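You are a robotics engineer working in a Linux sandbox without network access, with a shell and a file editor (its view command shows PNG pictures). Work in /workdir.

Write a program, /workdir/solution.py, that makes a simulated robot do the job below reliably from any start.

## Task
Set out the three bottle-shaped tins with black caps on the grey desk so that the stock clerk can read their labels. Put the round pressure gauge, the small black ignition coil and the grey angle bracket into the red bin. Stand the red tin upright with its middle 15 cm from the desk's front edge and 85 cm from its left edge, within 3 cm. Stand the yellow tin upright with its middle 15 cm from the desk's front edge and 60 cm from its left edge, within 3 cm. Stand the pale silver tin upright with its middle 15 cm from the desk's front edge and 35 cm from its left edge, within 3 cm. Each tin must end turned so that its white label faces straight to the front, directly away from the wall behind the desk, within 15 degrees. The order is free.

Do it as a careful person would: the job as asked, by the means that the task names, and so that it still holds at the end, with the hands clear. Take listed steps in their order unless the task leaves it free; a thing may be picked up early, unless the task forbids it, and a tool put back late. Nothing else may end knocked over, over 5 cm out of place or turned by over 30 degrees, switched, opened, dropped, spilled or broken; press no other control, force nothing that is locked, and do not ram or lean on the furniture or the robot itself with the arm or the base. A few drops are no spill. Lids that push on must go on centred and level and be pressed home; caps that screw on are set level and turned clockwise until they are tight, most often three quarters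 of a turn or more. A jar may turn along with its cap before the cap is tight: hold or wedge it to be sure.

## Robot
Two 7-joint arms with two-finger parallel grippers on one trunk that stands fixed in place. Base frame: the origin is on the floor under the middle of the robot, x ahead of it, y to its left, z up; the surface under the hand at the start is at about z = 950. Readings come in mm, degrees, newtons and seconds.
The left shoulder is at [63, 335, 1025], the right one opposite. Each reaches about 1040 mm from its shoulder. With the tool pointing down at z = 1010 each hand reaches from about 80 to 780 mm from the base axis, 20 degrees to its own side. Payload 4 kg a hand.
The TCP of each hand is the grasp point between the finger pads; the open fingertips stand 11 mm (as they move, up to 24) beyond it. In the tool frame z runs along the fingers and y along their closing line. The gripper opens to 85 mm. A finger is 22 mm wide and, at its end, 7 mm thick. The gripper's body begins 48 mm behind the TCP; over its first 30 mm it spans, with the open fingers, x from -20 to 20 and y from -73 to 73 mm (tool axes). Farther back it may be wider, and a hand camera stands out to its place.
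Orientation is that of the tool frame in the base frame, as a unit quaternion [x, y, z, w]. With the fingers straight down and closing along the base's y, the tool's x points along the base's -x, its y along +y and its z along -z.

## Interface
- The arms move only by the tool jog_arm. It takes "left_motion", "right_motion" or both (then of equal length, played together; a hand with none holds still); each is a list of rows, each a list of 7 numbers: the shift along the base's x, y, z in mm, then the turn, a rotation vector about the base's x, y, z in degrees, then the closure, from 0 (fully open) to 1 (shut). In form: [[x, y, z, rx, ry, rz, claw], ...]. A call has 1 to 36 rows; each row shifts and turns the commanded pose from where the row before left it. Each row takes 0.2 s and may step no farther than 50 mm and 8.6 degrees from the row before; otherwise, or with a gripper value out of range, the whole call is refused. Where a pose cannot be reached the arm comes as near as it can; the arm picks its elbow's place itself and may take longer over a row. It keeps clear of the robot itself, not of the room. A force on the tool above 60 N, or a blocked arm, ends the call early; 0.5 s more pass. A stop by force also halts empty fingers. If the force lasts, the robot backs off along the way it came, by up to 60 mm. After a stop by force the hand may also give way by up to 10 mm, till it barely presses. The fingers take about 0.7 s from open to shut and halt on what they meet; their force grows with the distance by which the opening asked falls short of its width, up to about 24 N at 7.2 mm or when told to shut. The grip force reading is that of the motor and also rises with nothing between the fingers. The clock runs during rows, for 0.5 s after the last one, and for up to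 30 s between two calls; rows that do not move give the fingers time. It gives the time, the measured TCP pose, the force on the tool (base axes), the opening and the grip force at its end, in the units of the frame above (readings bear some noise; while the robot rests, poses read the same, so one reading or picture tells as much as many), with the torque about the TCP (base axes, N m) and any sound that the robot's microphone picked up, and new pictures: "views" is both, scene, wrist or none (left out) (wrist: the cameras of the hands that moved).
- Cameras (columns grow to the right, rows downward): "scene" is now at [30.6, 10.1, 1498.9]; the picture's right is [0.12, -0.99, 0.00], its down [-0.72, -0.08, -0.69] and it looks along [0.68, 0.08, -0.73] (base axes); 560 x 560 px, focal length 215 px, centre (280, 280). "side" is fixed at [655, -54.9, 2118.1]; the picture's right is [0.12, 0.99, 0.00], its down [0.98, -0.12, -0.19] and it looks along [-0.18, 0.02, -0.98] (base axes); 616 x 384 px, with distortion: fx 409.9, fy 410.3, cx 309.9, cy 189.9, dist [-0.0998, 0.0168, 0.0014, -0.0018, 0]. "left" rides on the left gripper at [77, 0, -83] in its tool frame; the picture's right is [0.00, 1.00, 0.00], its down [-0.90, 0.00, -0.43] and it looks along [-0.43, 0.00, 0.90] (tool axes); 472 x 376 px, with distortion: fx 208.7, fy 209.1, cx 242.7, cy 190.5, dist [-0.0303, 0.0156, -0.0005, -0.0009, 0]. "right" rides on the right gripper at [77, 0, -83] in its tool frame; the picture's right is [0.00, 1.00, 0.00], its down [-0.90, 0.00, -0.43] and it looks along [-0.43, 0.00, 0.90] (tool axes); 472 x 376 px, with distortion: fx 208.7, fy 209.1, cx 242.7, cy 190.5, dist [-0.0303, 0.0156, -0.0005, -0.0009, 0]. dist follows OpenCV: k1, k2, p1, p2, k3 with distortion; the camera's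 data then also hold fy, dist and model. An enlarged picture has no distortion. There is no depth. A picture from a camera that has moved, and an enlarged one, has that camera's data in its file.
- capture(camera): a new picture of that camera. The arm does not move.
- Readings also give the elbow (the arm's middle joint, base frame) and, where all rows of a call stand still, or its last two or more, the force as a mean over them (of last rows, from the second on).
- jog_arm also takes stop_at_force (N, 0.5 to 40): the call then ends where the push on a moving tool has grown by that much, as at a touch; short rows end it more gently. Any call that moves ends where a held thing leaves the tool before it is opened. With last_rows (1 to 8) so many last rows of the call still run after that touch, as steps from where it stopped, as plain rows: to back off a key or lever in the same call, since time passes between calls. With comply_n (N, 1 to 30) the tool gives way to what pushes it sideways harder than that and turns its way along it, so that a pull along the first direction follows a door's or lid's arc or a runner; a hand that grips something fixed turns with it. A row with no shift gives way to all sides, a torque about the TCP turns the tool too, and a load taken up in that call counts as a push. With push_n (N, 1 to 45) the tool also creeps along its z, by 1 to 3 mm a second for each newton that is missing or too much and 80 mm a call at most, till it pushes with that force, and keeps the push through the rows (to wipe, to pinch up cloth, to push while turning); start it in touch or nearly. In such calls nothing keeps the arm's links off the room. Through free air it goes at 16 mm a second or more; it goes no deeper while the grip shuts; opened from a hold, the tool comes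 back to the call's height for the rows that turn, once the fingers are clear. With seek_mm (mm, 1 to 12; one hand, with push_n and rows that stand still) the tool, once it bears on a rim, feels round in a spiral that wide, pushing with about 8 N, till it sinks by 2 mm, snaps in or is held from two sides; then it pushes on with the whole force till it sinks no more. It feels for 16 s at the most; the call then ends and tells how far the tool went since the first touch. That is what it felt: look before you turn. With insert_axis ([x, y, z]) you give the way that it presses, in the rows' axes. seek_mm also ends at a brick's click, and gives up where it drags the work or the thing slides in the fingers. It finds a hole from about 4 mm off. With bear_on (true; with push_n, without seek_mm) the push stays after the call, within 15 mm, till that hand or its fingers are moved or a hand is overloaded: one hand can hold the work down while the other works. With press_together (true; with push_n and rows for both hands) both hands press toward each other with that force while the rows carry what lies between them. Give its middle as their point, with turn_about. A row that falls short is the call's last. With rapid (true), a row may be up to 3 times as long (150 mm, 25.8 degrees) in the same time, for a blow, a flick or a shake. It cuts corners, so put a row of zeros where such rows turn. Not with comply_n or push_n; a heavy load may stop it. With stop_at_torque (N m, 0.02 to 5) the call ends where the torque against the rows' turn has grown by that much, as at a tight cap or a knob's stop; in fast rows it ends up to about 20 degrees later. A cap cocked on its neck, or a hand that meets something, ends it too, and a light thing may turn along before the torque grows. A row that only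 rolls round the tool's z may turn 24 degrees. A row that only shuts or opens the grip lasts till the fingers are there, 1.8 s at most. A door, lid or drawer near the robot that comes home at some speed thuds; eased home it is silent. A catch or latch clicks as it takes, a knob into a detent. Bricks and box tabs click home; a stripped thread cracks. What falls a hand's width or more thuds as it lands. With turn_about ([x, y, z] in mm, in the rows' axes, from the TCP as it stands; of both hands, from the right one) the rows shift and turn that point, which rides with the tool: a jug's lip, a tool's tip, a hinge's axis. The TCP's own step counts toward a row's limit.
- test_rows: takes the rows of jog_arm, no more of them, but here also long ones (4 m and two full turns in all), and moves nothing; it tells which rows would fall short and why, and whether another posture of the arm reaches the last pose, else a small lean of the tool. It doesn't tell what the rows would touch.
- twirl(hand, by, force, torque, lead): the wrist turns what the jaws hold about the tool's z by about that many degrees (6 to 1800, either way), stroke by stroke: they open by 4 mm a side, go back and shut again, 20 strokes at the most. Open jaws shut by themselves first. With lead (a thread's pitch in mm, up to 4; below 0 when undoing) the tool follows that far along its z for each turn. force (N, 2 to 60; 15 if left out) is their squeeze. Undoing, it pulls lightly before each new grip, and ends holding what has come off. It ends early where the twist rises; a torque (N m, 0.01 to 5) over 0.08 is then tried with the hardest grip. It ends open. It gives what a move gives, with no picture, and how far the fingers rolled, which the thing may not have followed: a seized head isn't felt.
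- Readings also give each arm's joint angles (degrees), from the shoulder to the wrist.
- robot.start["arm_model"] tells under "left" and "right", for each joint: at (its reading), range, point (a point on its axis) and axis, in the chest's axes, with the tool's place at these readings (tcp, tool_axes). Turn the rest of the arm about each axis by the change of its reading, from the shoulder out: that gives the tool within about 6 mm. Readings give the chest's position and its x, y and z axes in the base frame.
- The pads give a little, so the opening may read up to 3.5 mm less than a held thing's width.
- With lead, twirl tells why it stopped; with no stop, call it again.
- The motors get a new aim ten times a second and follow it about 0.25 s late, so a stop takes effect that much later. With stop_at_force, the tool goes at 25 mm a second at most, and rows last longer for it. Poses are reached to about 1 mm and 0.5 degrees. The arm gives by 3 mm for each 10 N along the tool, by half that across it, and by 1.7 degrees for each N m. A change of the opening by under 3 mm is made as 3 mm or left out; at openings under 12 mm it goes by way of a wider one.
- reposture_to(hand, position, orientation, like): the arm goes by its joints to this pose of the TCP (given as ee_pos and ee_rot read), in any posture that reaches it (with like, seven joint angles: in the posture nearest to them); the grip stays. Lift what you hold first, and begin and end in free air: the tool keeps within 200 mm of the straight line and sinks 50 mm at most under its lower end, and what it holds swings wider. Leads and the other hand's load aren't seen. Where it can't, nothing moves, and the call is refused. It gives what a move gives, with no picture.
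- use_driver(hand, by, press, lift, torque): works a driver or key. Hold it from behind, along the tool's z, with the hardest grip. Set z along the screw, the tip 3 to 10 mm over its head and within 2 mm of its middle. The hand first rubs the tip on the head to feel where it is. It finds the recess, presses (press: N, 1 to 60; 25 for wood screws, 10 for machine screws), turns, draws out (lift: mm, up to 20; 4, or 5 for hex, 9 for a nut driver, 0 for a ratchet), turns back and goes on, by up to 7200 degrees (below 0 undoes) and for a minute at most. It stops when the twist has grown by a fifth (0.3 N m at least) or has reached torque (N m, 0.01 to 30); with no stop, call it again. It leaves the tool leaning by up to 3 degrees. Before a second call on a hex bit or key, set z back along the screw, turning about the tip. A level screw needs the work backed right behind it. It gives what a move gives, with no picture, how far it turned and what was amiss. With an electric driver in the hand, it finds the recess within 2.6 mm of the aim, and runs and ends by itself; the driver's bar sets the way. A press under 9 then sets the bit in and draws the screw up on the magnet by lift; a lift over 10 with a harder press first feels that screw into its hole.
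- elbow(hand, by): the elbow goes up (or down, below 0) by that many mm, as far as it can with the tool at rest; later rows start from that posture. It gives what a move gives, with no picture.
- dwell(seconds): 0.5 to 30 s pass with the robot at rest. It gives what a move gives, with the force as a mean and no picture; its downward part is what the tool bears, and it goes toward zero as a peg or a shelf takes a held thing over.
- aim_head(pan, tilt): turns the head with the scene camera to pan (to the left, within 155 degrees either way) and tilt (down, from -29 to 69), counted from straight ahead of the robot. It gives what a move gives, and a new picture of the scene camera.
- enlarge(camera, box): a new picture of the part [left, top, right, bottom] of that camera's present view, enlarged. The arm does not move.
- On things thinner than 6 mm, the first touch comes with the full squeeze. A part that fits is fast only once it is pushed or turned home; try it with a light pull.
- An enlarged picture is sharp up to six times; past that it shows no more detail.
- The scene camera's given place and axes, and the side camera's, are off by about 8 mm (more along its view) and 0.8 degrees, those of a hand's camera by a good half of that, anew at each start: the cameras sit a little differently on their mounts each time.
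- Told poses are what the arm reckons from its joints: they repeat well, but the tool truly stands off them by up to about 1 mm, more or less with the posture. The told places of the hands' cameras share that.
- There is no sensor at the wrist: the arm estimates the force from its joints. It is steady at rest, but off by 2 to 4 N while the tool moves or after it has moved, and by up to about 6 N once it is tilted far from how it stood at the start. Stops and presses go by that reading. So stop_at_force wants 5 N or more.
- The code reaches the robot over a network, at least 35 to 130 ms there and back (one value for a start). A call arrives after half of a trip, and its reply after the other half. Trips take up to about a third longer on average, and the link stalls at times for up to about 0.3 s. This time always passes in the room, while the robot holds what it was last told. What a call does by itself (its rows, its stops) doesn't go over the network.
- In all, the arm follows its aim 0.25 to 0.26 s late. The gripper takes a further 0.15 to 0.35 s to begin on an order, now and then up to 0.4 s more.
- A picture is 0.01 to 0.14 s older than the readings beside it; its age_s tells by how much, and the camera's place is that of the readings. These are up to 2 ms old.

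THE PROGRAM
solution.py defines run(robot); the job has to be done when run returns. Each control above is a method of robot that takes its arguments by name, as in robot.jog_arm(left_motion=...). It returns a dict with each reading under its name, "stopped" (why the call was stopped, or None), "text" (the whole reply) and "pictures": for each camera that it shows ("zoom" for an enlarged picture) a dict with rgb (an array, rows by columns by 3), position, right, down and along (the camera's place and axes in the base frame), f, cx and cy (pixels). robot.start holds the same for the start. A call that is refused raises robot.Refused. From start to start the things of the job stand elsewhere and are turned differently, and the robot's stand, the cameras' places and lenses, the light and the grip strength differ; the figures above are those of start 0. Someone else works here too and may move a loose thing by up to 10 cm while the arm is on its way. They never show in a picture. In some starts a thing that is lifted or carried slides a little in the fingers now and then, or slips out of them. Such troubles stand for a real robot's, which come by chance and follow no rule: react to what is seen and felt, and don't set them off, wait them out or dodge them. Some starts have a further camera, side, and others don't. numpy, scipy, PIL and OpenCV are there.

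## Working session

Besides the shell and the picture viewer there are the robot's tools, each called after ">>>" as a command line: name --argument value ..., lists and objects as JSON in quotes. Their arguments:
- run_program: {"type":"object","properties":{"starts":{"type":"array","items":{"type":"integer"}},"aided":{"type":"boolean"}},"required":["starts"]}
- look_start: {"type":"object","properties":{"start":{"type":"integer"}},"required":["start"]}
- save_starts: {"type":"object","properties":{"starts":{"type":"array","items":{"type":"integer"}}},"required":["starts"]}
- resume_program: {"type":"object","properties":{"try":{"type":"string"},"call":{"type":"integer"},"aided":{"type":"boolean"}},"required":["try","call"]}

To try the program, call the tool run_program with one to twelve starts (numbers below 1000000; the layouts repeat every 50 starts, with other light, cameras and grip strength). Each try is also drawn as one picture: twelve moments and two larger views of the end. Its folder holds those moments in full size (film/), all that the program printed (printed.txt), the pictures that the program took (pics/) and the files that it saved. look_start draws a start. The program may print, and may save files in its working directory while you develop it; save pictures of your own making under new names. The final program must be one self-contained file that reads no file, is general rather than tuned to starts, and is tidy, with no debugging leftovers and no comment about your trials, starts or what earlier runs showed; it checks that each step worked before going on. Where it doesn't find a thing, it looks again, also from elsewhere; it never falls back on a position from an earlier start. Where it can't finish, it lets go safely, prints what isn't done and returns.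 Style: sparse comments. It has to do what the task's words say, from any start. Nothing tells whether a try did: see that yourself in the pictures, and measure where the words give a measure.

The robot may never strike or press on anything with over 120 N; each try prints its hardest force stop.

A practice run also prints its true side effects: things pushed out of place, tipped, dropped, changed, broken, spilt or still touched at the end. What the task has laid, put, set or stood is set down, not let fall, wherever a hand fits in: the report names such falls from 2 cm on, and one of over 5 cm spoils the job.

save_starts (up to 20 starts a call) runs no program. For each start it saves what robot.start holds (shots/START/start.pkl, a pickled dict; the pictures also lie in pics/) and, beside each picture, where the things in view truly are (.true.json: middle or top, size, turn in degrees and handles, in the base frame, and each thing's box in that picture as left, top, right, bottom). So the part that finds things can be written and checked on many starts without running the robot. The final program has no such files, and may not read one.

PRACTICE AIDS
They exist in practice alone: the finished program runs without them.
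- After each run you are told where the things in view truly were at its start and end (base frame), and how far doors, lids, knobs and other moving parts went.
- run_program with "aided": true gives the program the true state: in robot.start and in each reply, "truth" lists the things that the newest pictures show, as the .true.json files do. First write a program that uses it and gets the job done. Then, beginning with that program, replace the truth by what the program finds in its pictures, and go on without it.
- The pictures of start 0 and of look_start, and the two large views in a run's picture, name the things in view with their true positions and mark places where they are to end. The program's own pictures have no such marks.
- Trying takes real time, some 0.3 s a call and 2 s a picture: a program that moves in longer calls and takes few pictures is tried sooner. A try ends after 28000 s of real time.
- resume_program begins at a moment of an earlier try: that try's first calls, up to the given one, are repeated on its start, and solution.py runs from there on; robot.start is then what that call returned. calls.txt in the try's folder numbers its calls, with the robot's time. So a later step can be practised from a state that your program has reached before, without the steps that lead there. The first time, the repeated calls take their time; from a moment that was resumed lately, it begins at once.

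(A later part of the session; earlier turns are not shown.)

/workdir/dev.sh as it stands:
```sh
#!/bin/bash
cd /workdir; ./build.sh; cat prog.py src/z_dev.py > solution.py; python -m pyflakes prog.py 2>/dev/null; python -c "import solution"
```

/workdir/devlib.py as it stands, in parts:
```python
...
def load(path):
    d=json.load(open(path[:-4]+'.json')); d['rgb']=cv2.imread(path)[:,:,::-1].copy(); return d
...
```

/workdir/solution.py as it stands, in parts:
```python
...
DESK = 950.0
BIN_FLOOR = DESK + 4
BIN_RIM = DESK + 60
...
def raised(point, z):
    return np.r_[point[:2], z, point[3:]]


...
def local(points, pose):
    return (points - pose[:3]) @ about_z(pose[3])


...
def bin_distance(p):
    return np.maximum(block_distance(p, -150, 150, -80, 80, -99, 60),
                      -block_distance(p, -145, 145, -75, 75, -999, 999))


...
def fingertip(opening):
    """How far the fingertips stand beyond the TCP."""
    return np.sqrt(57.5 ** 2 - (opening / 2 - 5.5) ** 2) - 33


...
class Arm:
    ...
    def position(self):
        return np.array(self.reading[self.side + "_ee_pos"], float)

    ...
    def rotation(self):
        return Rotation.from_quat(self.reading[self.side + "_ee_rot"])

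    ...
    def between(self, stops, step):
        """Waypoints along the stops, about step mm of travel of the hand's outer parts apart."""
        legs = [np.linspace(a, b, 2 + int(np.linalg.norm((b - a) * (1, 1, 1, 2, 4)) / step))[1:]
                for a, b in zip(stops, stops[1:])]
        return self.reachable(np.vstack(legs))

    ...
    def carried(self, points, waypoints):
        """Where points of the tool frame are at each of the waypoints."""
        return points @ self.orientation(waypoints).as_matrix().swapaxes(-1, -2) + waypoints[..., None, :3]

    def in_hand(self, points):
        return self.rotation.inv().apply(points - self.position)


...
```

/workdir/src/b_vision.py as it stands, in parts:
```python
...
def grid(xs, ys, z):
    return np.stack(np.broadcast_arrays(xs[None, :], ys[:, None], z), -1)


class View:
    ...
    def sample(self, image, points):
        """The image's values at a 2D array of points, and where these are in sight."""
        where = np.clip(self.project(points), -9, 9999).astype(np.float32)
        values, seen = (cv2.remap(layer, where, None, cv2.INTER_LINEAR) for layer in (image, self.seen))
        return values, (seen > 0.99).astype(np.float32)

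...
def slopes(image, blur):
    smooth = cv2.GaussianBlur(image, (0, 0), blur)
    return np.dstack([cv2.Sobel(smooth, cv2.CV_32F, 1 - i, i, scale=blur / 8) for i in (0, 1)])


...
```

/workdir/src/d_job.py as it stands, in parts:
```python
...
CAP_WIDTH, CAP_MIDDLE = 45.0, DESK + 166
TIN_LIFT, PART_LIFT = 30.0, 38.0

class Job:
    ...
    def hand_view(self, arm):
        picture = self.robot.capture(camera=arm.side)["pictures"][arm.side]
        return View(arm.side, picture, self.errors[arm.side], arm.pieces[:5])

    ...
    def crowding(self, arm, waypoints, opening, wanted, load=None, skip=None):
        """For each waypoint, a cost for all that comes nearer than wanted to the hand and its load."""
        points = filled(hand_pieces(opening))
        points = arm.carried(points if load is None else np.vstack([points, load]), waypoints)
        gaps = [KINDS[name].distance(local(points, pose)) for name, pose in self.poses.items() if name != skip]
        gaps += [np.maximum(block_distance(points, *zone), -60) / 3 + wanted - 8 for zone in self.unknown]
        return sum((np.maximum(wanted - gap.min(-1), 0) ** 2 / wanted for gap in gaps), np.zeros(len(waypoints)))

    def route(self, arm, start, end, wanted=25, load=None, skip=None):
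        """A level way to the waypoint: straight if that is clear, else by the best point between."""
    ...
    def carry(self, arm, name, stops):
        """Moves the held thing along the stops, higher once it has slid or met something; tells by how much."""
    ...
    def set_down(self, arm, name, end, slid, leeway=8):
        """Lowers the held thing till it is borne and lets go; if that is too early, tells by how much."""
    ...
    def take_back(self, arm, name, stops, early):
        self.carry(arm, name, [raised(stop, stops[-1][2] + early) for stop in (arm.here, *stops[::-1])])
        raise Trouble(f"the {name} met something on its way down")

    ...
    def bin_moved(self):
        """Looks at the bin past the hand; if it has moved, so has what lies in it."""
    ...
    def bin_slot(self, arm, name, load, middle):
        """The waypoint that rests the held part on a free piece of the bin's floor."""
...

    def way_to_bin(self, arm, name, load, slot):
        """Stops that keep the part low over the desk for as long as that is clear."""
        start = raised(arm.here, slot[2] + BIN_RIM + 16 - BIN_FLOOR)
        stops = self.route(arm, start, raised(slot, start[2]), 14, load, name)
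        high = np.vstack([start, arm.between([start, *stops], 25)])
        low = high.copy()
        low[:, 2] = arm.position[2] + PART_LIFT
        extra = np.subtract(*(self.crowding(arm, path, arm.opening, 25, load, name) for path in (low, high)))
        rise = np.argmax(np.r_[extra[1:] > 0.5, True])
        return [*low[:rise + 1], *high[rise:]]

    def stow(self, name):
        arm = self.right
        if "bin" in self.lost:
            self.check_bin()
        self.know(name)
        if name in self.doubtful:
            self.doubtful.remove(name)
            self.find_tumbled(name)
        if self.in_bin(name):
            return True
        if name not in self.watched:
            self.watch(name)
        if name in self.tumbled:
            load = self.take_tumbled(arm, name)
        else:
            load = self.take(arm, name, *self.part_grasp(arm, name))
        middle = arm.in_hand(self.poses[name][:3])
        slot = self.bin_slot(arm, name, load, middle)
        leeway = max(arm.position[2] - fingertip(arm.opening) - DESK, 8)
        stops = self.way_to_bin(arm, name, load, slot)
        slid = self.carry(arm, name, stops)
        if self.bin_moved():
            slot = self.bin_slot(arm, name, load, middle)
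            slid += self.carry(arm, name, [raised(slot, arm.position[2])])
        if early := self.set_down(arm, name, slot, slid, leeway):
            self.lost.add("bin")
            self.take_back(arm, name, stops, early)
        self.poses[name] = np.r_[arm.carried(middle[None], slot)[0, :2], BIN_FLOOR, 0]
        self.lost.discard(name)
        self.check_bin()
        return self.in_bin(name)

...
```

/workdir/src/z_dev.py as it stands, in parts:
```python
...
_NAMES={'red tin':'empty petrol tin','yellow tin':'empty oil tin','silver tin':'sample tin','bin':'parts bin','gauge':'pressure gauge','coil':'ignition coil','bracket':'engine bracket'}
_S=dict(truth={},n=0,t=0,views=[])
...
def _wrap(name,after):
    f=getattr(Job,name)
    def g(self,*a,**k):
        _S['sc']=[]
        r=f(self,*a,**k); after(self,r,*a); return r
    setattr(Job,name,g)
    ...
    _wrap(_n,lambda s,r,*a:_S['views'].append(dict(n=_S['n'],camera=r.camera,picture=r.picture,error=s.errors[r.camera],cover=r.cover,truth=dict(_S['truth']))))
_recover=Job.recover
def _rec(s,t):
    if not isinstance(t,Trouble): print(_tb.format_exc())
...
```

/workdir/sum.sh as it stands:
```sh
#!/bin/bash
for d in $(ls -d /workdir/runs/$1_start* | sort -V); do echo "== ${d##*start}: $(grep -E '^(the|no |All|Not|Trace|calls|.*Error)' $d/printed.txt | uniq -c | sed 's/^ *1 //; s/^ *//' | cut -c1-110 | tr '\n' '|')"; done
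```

View /workdir/v/z.png

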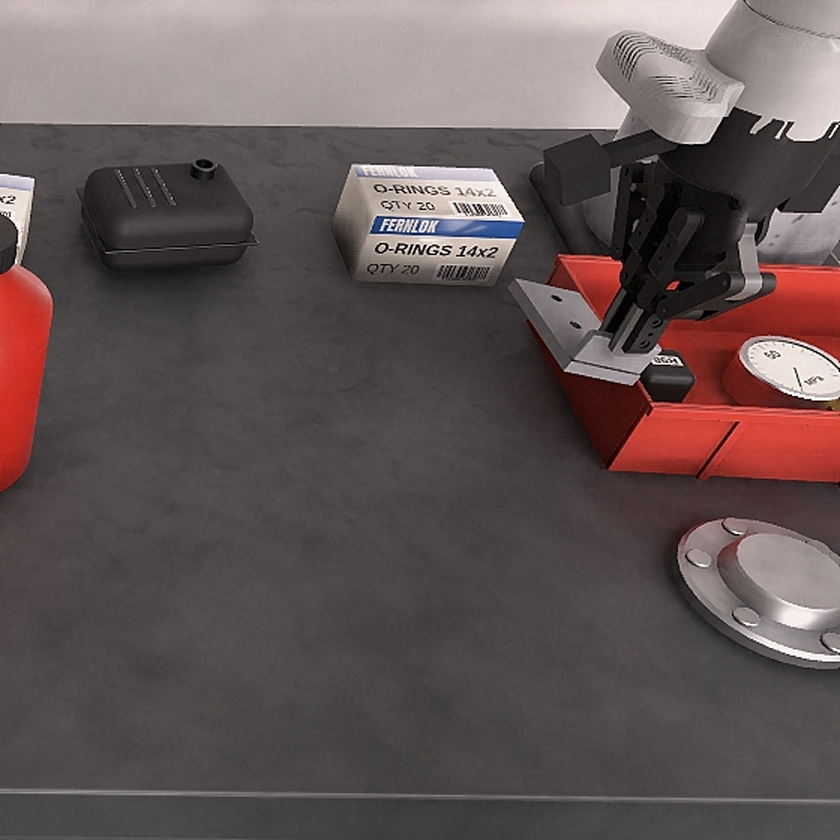

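```bash
cd /workdir; cp -r src src_v17
python - <<'E'
p='src/b_vision.py'; s=open(p).read()
s+='''

def edge_field(view, points):
    """Plan of a view's edges as complex numbers: at twice their angle, of length 1 where they are sharp."""
    shades, seen = view.sample(np.log(view.rgb + 30), points)
    slope = slopes(shades, 1.0)
    field = ((slope[..., :3] + 1j * slope[..., 3:]) ** 2).sum(-1)
    return field / (abs(field) + 0.05 ** 2) * cv2.erode(seen, np.ones((7, 7)))
'''
open(p,'w').write(s)
p='src/d_job.py'; s=open(p).read()
def rep(a,b,n=1):
    global s
    assert s.count(a)==n,(a,s.count(a))
    s=s.replace(a,b)
a=s.index('    def way_to_bin'); b=s.index('    def stow')
s=s[:a]+'''    def way_to_bin(self, arm, name, load, slot):
        start = raised(arm.here, slot[2] + BIN_RIM + RIM_CLEARANCE - BIN_FLOOR)
        return [start, *self.route(arm, start, raised(slot, start[2]), 14, load, name)]

    def way_to_rim(self, arm, name, load, slot):
        """The way as far as the bin's side, low over the desk for as long as that is clear."""
        stops = self.way_to_bin(arm, name, load, slot)
        high = np.vstack([stops[0], arm.between(stops, 25)])
        low = high.copy()
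        low[:, 2] = arm.position[2] + PART_LIFT
        extra = np.subtract(*(self.crowding(arm, path, arm.opening, 25, load, name) for path in (low, high)))
        gaps = bin_distance(local(arm.carried(load, low), self.poses["bin"])).min(-1)
        rise, end = (np.argmax(np.r_[near[1:], True]) for near in (extra > 0.5, gaps < 25))
        return [*low[:rise + 1], *(high[rise:end + 1] if end > rise + 1 else ())]

    def held_look(self, arm, load):
        """The edges that the hand's camera shows of its load, for each length by which that may have sunk."""
        view = self.hand_view(arm)
        xs, ys = (np.arange(load[:, i].min() - 4, load[:, i].max() + 4) for i in (0, 1))
        planes = (grid(xs, ys, load[:, 2].mean() + sunk) @ arm.rotation.as_matrix().T for sunk in SINKINGS)
        return np.array([edge_field(view, plane + arm.position) for plane in planes])

    def sunk(self, arm, load, first_look):
        """How much lower than at the first look the load may hang."""
        fits = (self.held_look(arm, load) * first_look.conj()).real.sum((1, 2)) / (abs(first_look) ** 2).sum()
        return 1.5 * SINKINGS[fits.argmax()] if fits.max() > 0.35 else 45

'''+s[b:]
a=s.index('        middle = arm.in_hand(self.poses[name][:3])'); b=s.index('        self.poses[name] = np.r_[arm.carried(middle')
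s=s[:a]+'''        middle, first_look = arm.in_hand(self.poses[name][:3]), self.held_look(arm, load)[0]
        leeway = max(arm.position[2] - fingertip(arm.opening) - DESK, 8)
        slot = self.bin_slot(arm, name, load, middle)
        approach = self.way_to_rim(arm, name, load, slot)
        self.carry(arm, name, approach)
        if self.bin_moved():
            slot = self.bin_slot(arm, name, load, middle)
        crossing = self.way_to_bin(arm, name, load, slot)
        slid = self.sunk(arm, load, first_look)
        slid += self.carry(arm, name, [raised(stop, stop[2] + slid) for stop in crossing])
        if early := self.set_down(arm, name, slot, slid, leeway):
            self.lost.add("bin")
            self.take_back(arm, name, approach + crossing, early)
'''+s[b:]
rep("TIN_LIFT, PART_LIFT = 30.0, 38.0","TIN_LIFT, PART_LIFT, RIM_CLEARANCE = 30.0, 38.0, 16.0\nSINKINGS = np.arange(0, 26, 1.5)")
open(p,'w').write(s)
p='src/z_dev.py'; s=open(p).read()
s=s.replace("_recover=Job.recover\n","""def _hl(s,r,arm,load):
    _S['views'][-1].update(load=load,pos=arm.position,rot=arm.rotation.as_quat()); _S['look']=r
_wrap('held_look',_hl)
_stow=Job.stow
def _st(s,n):
    _S['part']=n; return _stow(s,n)
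Job.stow=_st
def _sk(s,r,arm,load,first):
    f=(_S['look']*first.conj()).real.sum((1,2))/(abs(first)**2).sum(); t=_S['truth'].get(_NAMES[_S['part']])
    low=(arm.rotation.apply(load)+arm.position)[:,2].min()
    print('SUNK#%d'%_S['n'],_S['part'],r,'fit0 %.2f max %.2f'%(f[0],f.max()),'true %.0f'%(low-t['foot_top_z'][0]) if t else '','z %.0f'%low)
_wrap('sunk',_sk)
_recover=Job.recover
""")
open(p,'w').write(s)
E
./dev.sh; echo 'Job.stand = lambda self, name: True' >> solution.py
```

```text
(no output)
```

>>> run_program --starts '[66,61,58,70,62,9,4,7]' --aided true

```text
start 66: the program ran to its end; ended at 310 s after 147 calls; force stops 0; side effects: none; picture: runs/018_start66/film.png
truly, at the start (base frame, mm): pressure gauge middle [477.0, -202.0, 963.0], turned 70.0 degrees; parts bin middle [633.0, -380.0, 980.0], turned 0.0 degrees; ignition coil middle [436.0, -309.0, 966.0], turned 4.0 degrees; engine bracket middle [455.0, 137.0, 965.0], turned -167.0 degrees; empty petrol tin middle [603.0, -53.0, 1036.0], turned 101.0 degrees; grey desk top [700.0, -110.0, 950.0], turned -90.0 degrees; empty oil tin middle [571.0, 85.0, 1036.0], turned -173.0 degrees; sample tin middle [614.0, 216.0, 1036.0], turned 4.0 degrees; empty oil tin cap middle [571.0, 85.0, 1116.0], turned -173.0 degrees; empty petrol tin cap middle [603.0, -53.0, 1116.0], turned 101.0 degrees; sample tin cap middle [614.0, 216.0, 1116.0], turned 4.0 degrees; end cover middle [486.0, -533.0, 962.0], turned -114.0 degrees
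truly, at the end (base frame, mm): pressure gauge middle [621.0, -383.0, 967.0], turned -60.0 degrees; parts bin middle [633.0, -380.0, 980.0], turned 0.0 degrees; ignition coil middle [635.0, -286.0, 970.0], turned 90.0 degrees; engine bracket middle [656.0, -466.0, 969.0], turned 180.0 degrees; empty petrol tin middle [603.0, -53.0, 1036.0], turned 101.0 degrees; grey desk top [700.0, -110.0, 950.0], turned -90.0 degrees; empty oil tin middle [571.0, 85.0, 1036.0], turned -173.0 degrees; sample tin middle [614.0, 216.0, 1036.0], turned 4.0 degrees; end cover middle [486.0, -533.0, 962.0], turned -114.0 degrees; seal box middle [414.0, -695.0, 980.0], turned -71.0 degrees; sample tin cap middle [614.0, 216.0, 1116.0], turned 4.0 degrees; pliers middle [620.0, -727.0, 958.0], turned -91.0 degrees

start 61: the program ran to its end; ended at 341 s after 169 calls; force stops 0; side effects: none; picture: runs/018_start61/film.png
truly, at the start (base frame, mm): pressure gauge middle [388.0, -230.0, 963.0], turned -45.0 degrees; parts bin middle [624.0, -380.0, 980.0], turned 0.0 degrees; ignition coil middle [294.0, -422.0, 966.0], turned -106.0 degrees; engine bracket middle [364.0, -101.0, 965.0], turned 46.0 degrees; empty petrol tin middle [593.0, -73.0, 1036.0], turned 138.0 degrees; empty oil tin middle [628.0, 84.0, 1036.0], turned 94.0 degrees; sample tin middle [596.0, 220.0, 1036.0], turned 35.0 degrees; empty oil tin cap middle [628.0, 84.0, 1116.0], turned 94.0 degrees; empty petrol tin cap middle [593.0, -73.0, 1116.0], turned 138.0 degrees; sample tin cap middle [596.0, 220.0, 1116.0], turned 35.0 degrees; end cover middle [476.0, -533.0, 962.0], turned -114.0 degrees; pump body middle [812.0, 165.0, 1035.0], turned -97.0 degrees; seal box middle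 [817.0, -59.0, 980.0], turned -104.0 degrees
truly, at the end (base frame, mm): pressure gauge middle [619.0, -374.0, 967.0], turned -59.0 degrees; parts bin middle [624.0, -380.0, 980.0], turned 0.0 degrees; ignition coil middle [627.0, -289.0, 970.0], turned -90.0 degrees; engine bracket middle [606.0, -466.0, 969.0], turned 0.0 degrees; empty petrol tin middle [593.0, -73.0, 1036.0], turned 138.0 degrees; empty oil tin middle [628.0, 84.0, 1036.0], turned 94.0 degrees; sample tin middle [596.0, 220.0, 1036.0], turned 35.0 degrees; end cover middle [476.0, -533.0, 962.0], turned -114.0 degrees; seal box middle [405.0, -695.0, 980.0], turned -71.0 degrees; sample tin cap middle [596.0, 220.0, 1116.0], turned 35.0 degrees; pliers middle [611.0, -727.0, 958.0], turned -91.0 degrees; rucksack middle [757.0, 498.0, 1169.0], turned -80.0 degrees

start 58: the program ran to its end; ended at 281 s after 134 calls; force stops 0; side effects: none; picture: runs/018_start58/film.png
truly, at the start (base frame, mm): pressure gauge middle [481.0, -240.0, 963.0], turned -154.0 degrees; parts bin middle [638.0, -380.0, 980.0], turned 0.0 degrees; ignition coil middle [323.0, -518.0, 966.0], turned 25.0 degrees; engine bracket middle [476.0, -96.0, 965.0], turned -104.0 degrees; empty petrol tin middle [604.0, -101.0, 1036.0], turned 42.0 degrees; empty oil tin middle [557.0, 58.0, 1036.0], turned 107.0 degrees; sample tin middle [560.0, 292.0, 1036.0], turned -164.0 degrees; empty oil tin cap middle [557.0, 58.0, 1116.0], turned 107.0 degrees; empty petrol tin cap middle [604.0, -101.0, 1116.0], turned 42.0 degrees; sample tin cap middle [560.0, 292.0, 1116.0], turned -164.0 degrees; end cover middle [490.0, -533.0, 962.0], turned -114.0 degrees; pump body middle [825.0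, 165.0, 1035.0], turned -97.0 degrees; seal box middle [830.0, -59.0, 980.0], turned -104.0 degrees
truly, at the end (base frame, mm): pressure gauge middle [651.0, -382.0, 967.0], turned 86.0 degrees; parts bin middle [638.0, -380.0, 980.0], turned 0.0 degrees; ignition coil middle [640.0, -290.0, 970.0], turned 90.0 degrees; engine bracket middle [653.0, -458.0, 969.0], turned -150.0 degrees; empty petrol tin middle [604.0, -101.0, 1036.0], turned 42.0 degrees; empty oil tin middle [557.0, 58.0, 1036.0], turned 107.0 degrees; sample tin middle [560.0, 292.0, 1036.0], turned -164.0 degrees; end cover middle [490.0, -533.0, 962.0], turned -114.0 degrees; sample tin cap middle [560.0, 292.0, 1116.0], turned -164.0 degrees; seal box middle [418.0, -695.0, 980.0], turned -71.0 degrees; pliers middle [624.0, -727.0, 958.0], turned -91.0 degrees

start 70: the program ran to its end; ended at 301 s after 143 calls; force stops 0; side effects: none; picture: runs/018_start70/film.png
truly, at the start (base frame, mm): pressure gauge middle [479.0, -94.0, 963.0], turned -44.0 degrees; parts bin middle [698.0, -284.0, 980.0], turned 3.0 degrees; ignition coil middle [470.0, -304.0, 966.0], turned 148.0 degrees; engine bracket middle [487.0, 24.0, 965.0], turned 81.0 degrees; empty petrol tin middle [613.0, -39.0, 1036.0], turned -25.0 degrees; grey desk top [700.0, -110.0, 950.0], turned -90.0 degrees; empty oil tin middle [603.0, 109.0, 1036.0], turned -151.0 degrees; sample tin middle [660.0, 292.0, 1036.0], turned -159.0 degrees; empty oil tin cap middle [603.0, 109.0, 1116.0], turned -151.0 degrees; empty petrol tin cap middle [613.0, -39.0, 1116.0], turned -24.0 degrees; end cover middle [522.0, -488.0, 962.0], turned -114.0 degrees; sample tin cap middle [660.0, 292.0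, 1116.0], turned -159.0 degrees
truly, at the end (base frame, mm): pressure gauge middle [713.0, -288.0, 967.0], turned 44.0 degrees; parts bin middle [698.0, -284.0, 980.0], turned 3.0 degrees; ignition coil middle [697.0, -205.0, 970.0], turned 124.0 degrees; engine bracket middle [696.0, -374.0, 969.0], turned 4.0 degrees; empty petrol tin middle [613.0, -39.0, 1036.0], turned -25.0 degrees; grey desk top [700.0, -110.0, 950.0], turned -90.0 degrees; empty oil tin middle [603.0, 109.0, 1036.0], turned -151.0 degrees; sample tin middle [660.0, 292.0, 1036.0], turned -159.0 degrees; end cover middle [522.0, -488.0, 962.0], turned -114.0 degrees; seal box middle [451.0, -650.0, 980.0], turned -71.0 degrees; sample tin cap middle [660.0, 292.0, 1116.0], turned -159.0 degrees; pliers middle [657.0, -682.0, 958.0], turned -91.0 degrees

start 62: the program ran to its end; ended at 289 s after 135 calls; force stops 0; side effects: none; picture: runs/018_start62/film.png
truly, at the start (base frame, mm): pressure gauge middle [334.0, -300.0, 963.0], turned 157.0 degrees; parts bin middle [533.0, -430.0, 980.0], turned 0.0 degrees; ignition coil middle [320.0, -427.0, 966.0], turned -32.0 degrees; engine bracket middle [388.0, -18.0, 965.0], turned 92.0 degrees; empty petrol tin middle [499.0, -157.0, 1036.0], turned -26.0 degrees; grey desk top [600.0, -160.0, 950.0], turned -90.0 degrees; empty oil tin middle [507.0, 53.0, 1036.0], turned -143.0 degrees; sample tin middle [508.0, 212.0, 1036.0], turned -70.0 degrees; empty oil tin cap middle [507.0, 53.0, 1116.0], turned -143.0 degrees; empty petrol tin cap middle [499.0, -157.0, 1116.0], turned -26.0 degrees; sample tin cap middle [508.0, 212.0, 1116.0], turned -70.0 degrees; pump body middle [721.0, 115.0, 1035.0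], turned -97.0 degrees; seal box middle [726.0, -109.0, 980.0], turned -104.0 degrees; end cover middle [385.0, -583.0, 962.0], turned -114.0 degrees; silencer middle [748.0, -280.0, 977.0], turned -83.0 degrees
truly, at the end (base frame, mm): pressure gauge middle [524.0, -431.0, 967.0], turned -60.0 degrees; parts bin middle [533.0, -430.0, 980.0], turned 0.0 degrees; ignition coil middle [538.0, -334.0, 970.0], turned -92.0 degrees; engine bracket middle [514.0, -514.0, 969.0], turned 0.0 degrees; empty petrol tin middle [499.0, -157.0, 1036.0], turned -26.0 degrees; grey desk top [600.0, -160.0, 950.0], turned -90.0 degrees; empty oil tin middle [507.0, 53.0, 1036.0], turned -143.0 degrees; sample tin middle [508.0, 212.0, 1036.0], turned -70.0 degrees; end cover middle [385.0, -583.0, 962.0], turned -114.0 degrees; sample tin cap middle [508.0, 212.0, 1116.0], turned -70.0 degrees; seal box middle [314.0, -745.0, 980.0], turned -71.0 degrees; rucksack middle [666.0, 448.0, 1169.0], turned -80.0 degrees; empty petrol tin cap middle [499.0, -157.0, 1116.0], turned -26.0 degrees; pliers middle [520.0, -777.0, 958.0], turned -91.0 degrees

start 9: the program ran to its end; ended at 292 s after 135 calls; force stops 0; side effects: none; picture: runs/018_start9/film.png
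truly, at the start (base frame, mm): pressure gauge middle [397.0, -180.0, 963.0], turned -104.0 degrees; parts bin middle [551.0, -350.0, 980.0], turned 87.0 degrees; ignition coil middle [356.0, -509.0, 966.0], turned 149.0 degrees; engine bracket middle [487.0, -36.0, 965.0], turned 73.0 degrees; empty petrol tin middle [645.0, -86.0, 1036.0], turned -168.0 degrees; grey desk top [600.0, -110.0, 950.0], turned -90.0 degrees; empty oil tin middle [645.0, 58.0, 1036.0], turned -101.0 degrees; sample tin middle [607.0, 221.0, 1036.0], turned 159.0 degrees; sample tin cap middle [607.0, 221.0, 1116.0], turned 159.0 degrees; empty oil tin cap middle [645.0, 58.0, 1116.0], turned -101.0 degrees; empty petrol tin cap middle [645.0, -86.0, 1116.0], turned -168.0 degrees; end cover middle [512.0, -533.0, 962.0], turned -114.0 degrees
truly, at the end (base frame, mm): pressure gauge middle [546.0, -343.0, 967.0], turned -131.0 degrees; parts bin middle [551.0, -350.0, 980.0], turned 87.0 degrees; ignition coil middle [628.0, -354.0, 970.0], turned 27.0 degrees; engine bracket middle [462.0, -369.0, 969.0], turned 88.0 degrees; empty petrol tin middle [645.0, -86.0, 1036.0], turned -168.0 degrees; grey desk top [600.0, -110.0, 950.0], turned -90.0 degrees; empty oil tin middle [645.0, 58.0, 1036.0], turned -101.0 degrees; sample tin middle [607.0, 221.0, 1036.0], turned 159.0 degrees; end cover middle [512.0, -533.0, 962.0], turned -114.0 degrees; seal box middle [441.0, -695.0, 980.0], turned -71.0 degrees; sample tin cap middle [607.0, 221.0, 1116.0], turned 159.0 degrees

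start 4: the program ran to its end; ended at 311 s after 139 calls; force stops 0; side effects: none; picture: runs/018_start4/film.png
truly, at the start (base frame, mm): pressure gauge middle [336.0, -233.0, 963.0], turned -155.0 degrees; parts bin middle [546.0, -330.0, 980.0], turned 0.0 degrees; ignition coil middle [280.0, -344.0, 966.0], turned 147.0 degrees; engine bracket middle [369.0, 197.0, 965.0], turned -28.0 degrees; empty petrol tin middle [516.0, -77.0, 1036.0], turned -132.0 degrees; grey desk top [600.0, -60.0, 950.0], turned -90.0 degrees; empty oil tin middle [549.0, 94.0, 1036.0], turned -90.0 degrees; sample tin middle [543.0, 217.0, 1036.0], turned 113.0 degrees; empty petrol tin cap middle [516.0, -77.0, 1116.0], turned -132.0 degrees; empty oil tin cap middle [549.0, 94.0, 1116.0], turned -90.0 degrees; sample tin cap middle [543.0, 217.0, 1116.0], turned 113.0 degrees; end cover middle [398.0, -483.0, 962.0], turned -114.0 degrees; silencer middle [761.0, -180.0, 977.0], turned -83.0 degrees; pump body middle [734.0, 215.0, 1035.0], turned -97.0 degrees; seal box middle [747.0, -382.0, 980.0], turned -93.0 degrees; seal box middle [739.0, -9.0, 980.0], turned -104.0 degrees
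truly, at the end (base frame, mm): pressure gauge middle [554.0, -327.0, 967.0], turned 119.0 degrees; parts bin middle [546.0, -330.0, 980.0], turned 0.0 degrees; ignition coil middle [546.0, -242.0, 970.0], turned 91.0 degrees; engine bracket middle [570.0, -420.0, 969.0], turned -180.0 degrees; empty petrol tin middle [516.0, -77.0, 1036.0], turned -132.0 degrees; grey desk top [600.0, -60.0, 950.0], turned -90.0 degrees; empty oil tin middle [549.0, 94.0, 1036.0], turned -90.0 degrees; sample tin middle [543.0, 217.0, 1036.0], turned 113.0 degrees; end cover middle [398.0, -483.0, 962.0], turned -114.0 degrees; seal box middle [327.0, -645.0, 980.0], turned -71.0 degrees; sample tin cap middle [543.0, 217.0, 1116.0], turned 113.0 degrees; pliers middle [533.0, -677.0, 958.0], turned -91.0 degrees; rucksack middle [679.0, 548.0, 1169.0], turned -80.0 degrees; empty petrol tin cap middle [516.0, -77.0, 1116.0], turned -132.0 degrees; empty oil tin cap middle [549.0, 94.0, 1116.0], turned -90.0 degrees

start 7: the program ran to its end; ended at 291 s after 134 calls; force stops 0; side effects: none; picture: runs/018_start7/film.png
truly, at the start (base frame, mm): pressure gauge middle [348.0, -144.0, 963.0], turned 103.0 degrees; parts bin middle [645.0, -380.0, 980.0], turned 0.0 degrees; ignition coil middle [344.0, -538.0, 966.0], turned -43.0 degrees; engine bracket middle [450.0, 137.0, 965.0], turned 175.0 degrees; empty petrol tin middle [599.0, -108.0, 1036.0], turned 47.0 degrees; empty oil tin middle [617.0, 38.0, 1036.0], turned -16.0 degrees; sample tin middle [622.0, 209.0, 1036.0], turned 22.0 degrees; empty oil tin cap middle [617.0, 38.0, 1116.0], turned -16.0 degrees; empty petrol tin cap middle [599.0, -108.0, 1116.0], turned 47.0 degrees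; sample tin cap middle [622.0, 209.0, 1116.0], turned 22.0 degrees; end cover middle [497.0, -533.0, 962.0], turned -114.0 degrees
truly, at the end (base frame, mm): pressure gauge middle [631.0, -385.0, 967.0], turned -61.0 degrees; parts bin middle [645.0, -380.0, 980.0], turned 0.0 degrees; ignition coil middle [646.0, -287.0, 970.0], turned -90.0 degrees; engine bracket middle [669.0, -464.0, 969.0], turned 180.0 degrees; empty petrol tin middle [599.0, -108.0, 1036.0], turned 47.0 degrees; empty oil tin middle [617.0, 38.0, 1036.0], turned -16.0 degrees; sample tin middle [622.0, 209.0, 1036.0], turned 22.0 degrees; end cover middle [497.0, -533.0, 962.0], turned -114.0 degrees; seal box middle [426.0, -695.0, 980.0], turned -71.0 degrees; sample tin cap middle [622.0, 209.0, 1116.0], turned 22.0 degrees
```

```bash
cd /workdir; ./sum.sh 018; grep -h SUNK runs/018_start*/printed.txt
```

```text
== 4: All done.|calls 139 time 310.6 cpu 87|
== 7: All done.|calls 134 time 290.7 cpu 88|
== 9: All done.|calls 135 time 292.2 cpu 86|
== 58: All done.|calls 134 time 280.5 cpu 85|
== 61: the fingers missed the gauge|the gauge lies elsewhere now|the gauge slipped out of the fingers|All done.|calls 169 time 341.1 cpu 94|
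== 62: All done.|calls 135 time 288.7 cpu 86|
== 66: the fingers met something over the coil|the coil lies elsewhere now|All done.|calls 147 time 309.5 cpu 91|
== 70: the coil lies elsewhere now|All done.|calls 143 time 301.2 cpu 92|
SUNK#52 gauge 0.0 fit0 0.78 max 0.78 true 1 z 988
SUNK#86 coil 2.25 fit0 0.55 max 0.56 true 1 z 988
SUNK#122 bracket 9.0 fit0 0.17 max 0.61 true 8 z 1025
SUNK#51 gauge 0.0 fit0 0.84 max 0.84 true 0 z 987
SUNK#85 coil 0.0 fit0 0.65 max 0.65 true 1 z 988
SUNK#118 bracket 0.0 fit0 0.84 max 0.84 true 0 z 987
SUNK#83 gauge 0.0 fit0 0.89 max 0.89 true -0 z 988
SUNK#118 coil 0.0 fit0 0.72 max 0.72 true 0 z 987
SUNK#152 bracket 0.0 fit0 0.84 max 0.84 true -0 z 988
SUNK#49 gauge 15.75 fit0 0.23 max 0.46 true 11 z 989
SUNK#84 coil 0.0 fit0 0.65 max 0.65 true 0 z 987
SUNK#118 bracket 6.75 fit0 0.11 max 0.82 true 4 z 1026
SUNK#52 gauge 0.0 fit0 0.80 max 0.80 true 1 z 988
SUNK#98 coil 0.0 fit0 0.72 max 0.72 true 0 z 987
SUNK#131 bracket 2.25 fit0 0.83 max 0.89 true 1 z 988
SUNK#51 gauge 0.0 fit0 0.57 max 0.57 true 1 z 988
SUNK#84 coil 6.75 fit0 0.27 max 0.63 true 5 z 988
SUNK#118 bracket 0.0 fit0 0.84 max 0.84 true -0 z 988
SUNK#52 gauge 0.0 fit0 0.73 max 0.73 true 1 z 1025
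SUNK#94 coil 0.0 fit0 0.62 max 0.62 true 0 z 987
SUNK#127 bracket 2.25 fit0 0.82 max 0.84 true 1 z 1023
SUNK#52 gauge 0.0 fit0 0.86 max 0.86 true 1 z 988
SUNK#85 coil 0.0 fit0 0.60 max 0.60 true 0 z 987
SUNK#119 bracket 2.25 fit0 0.83 max 0.84 true 1 z 1025
```

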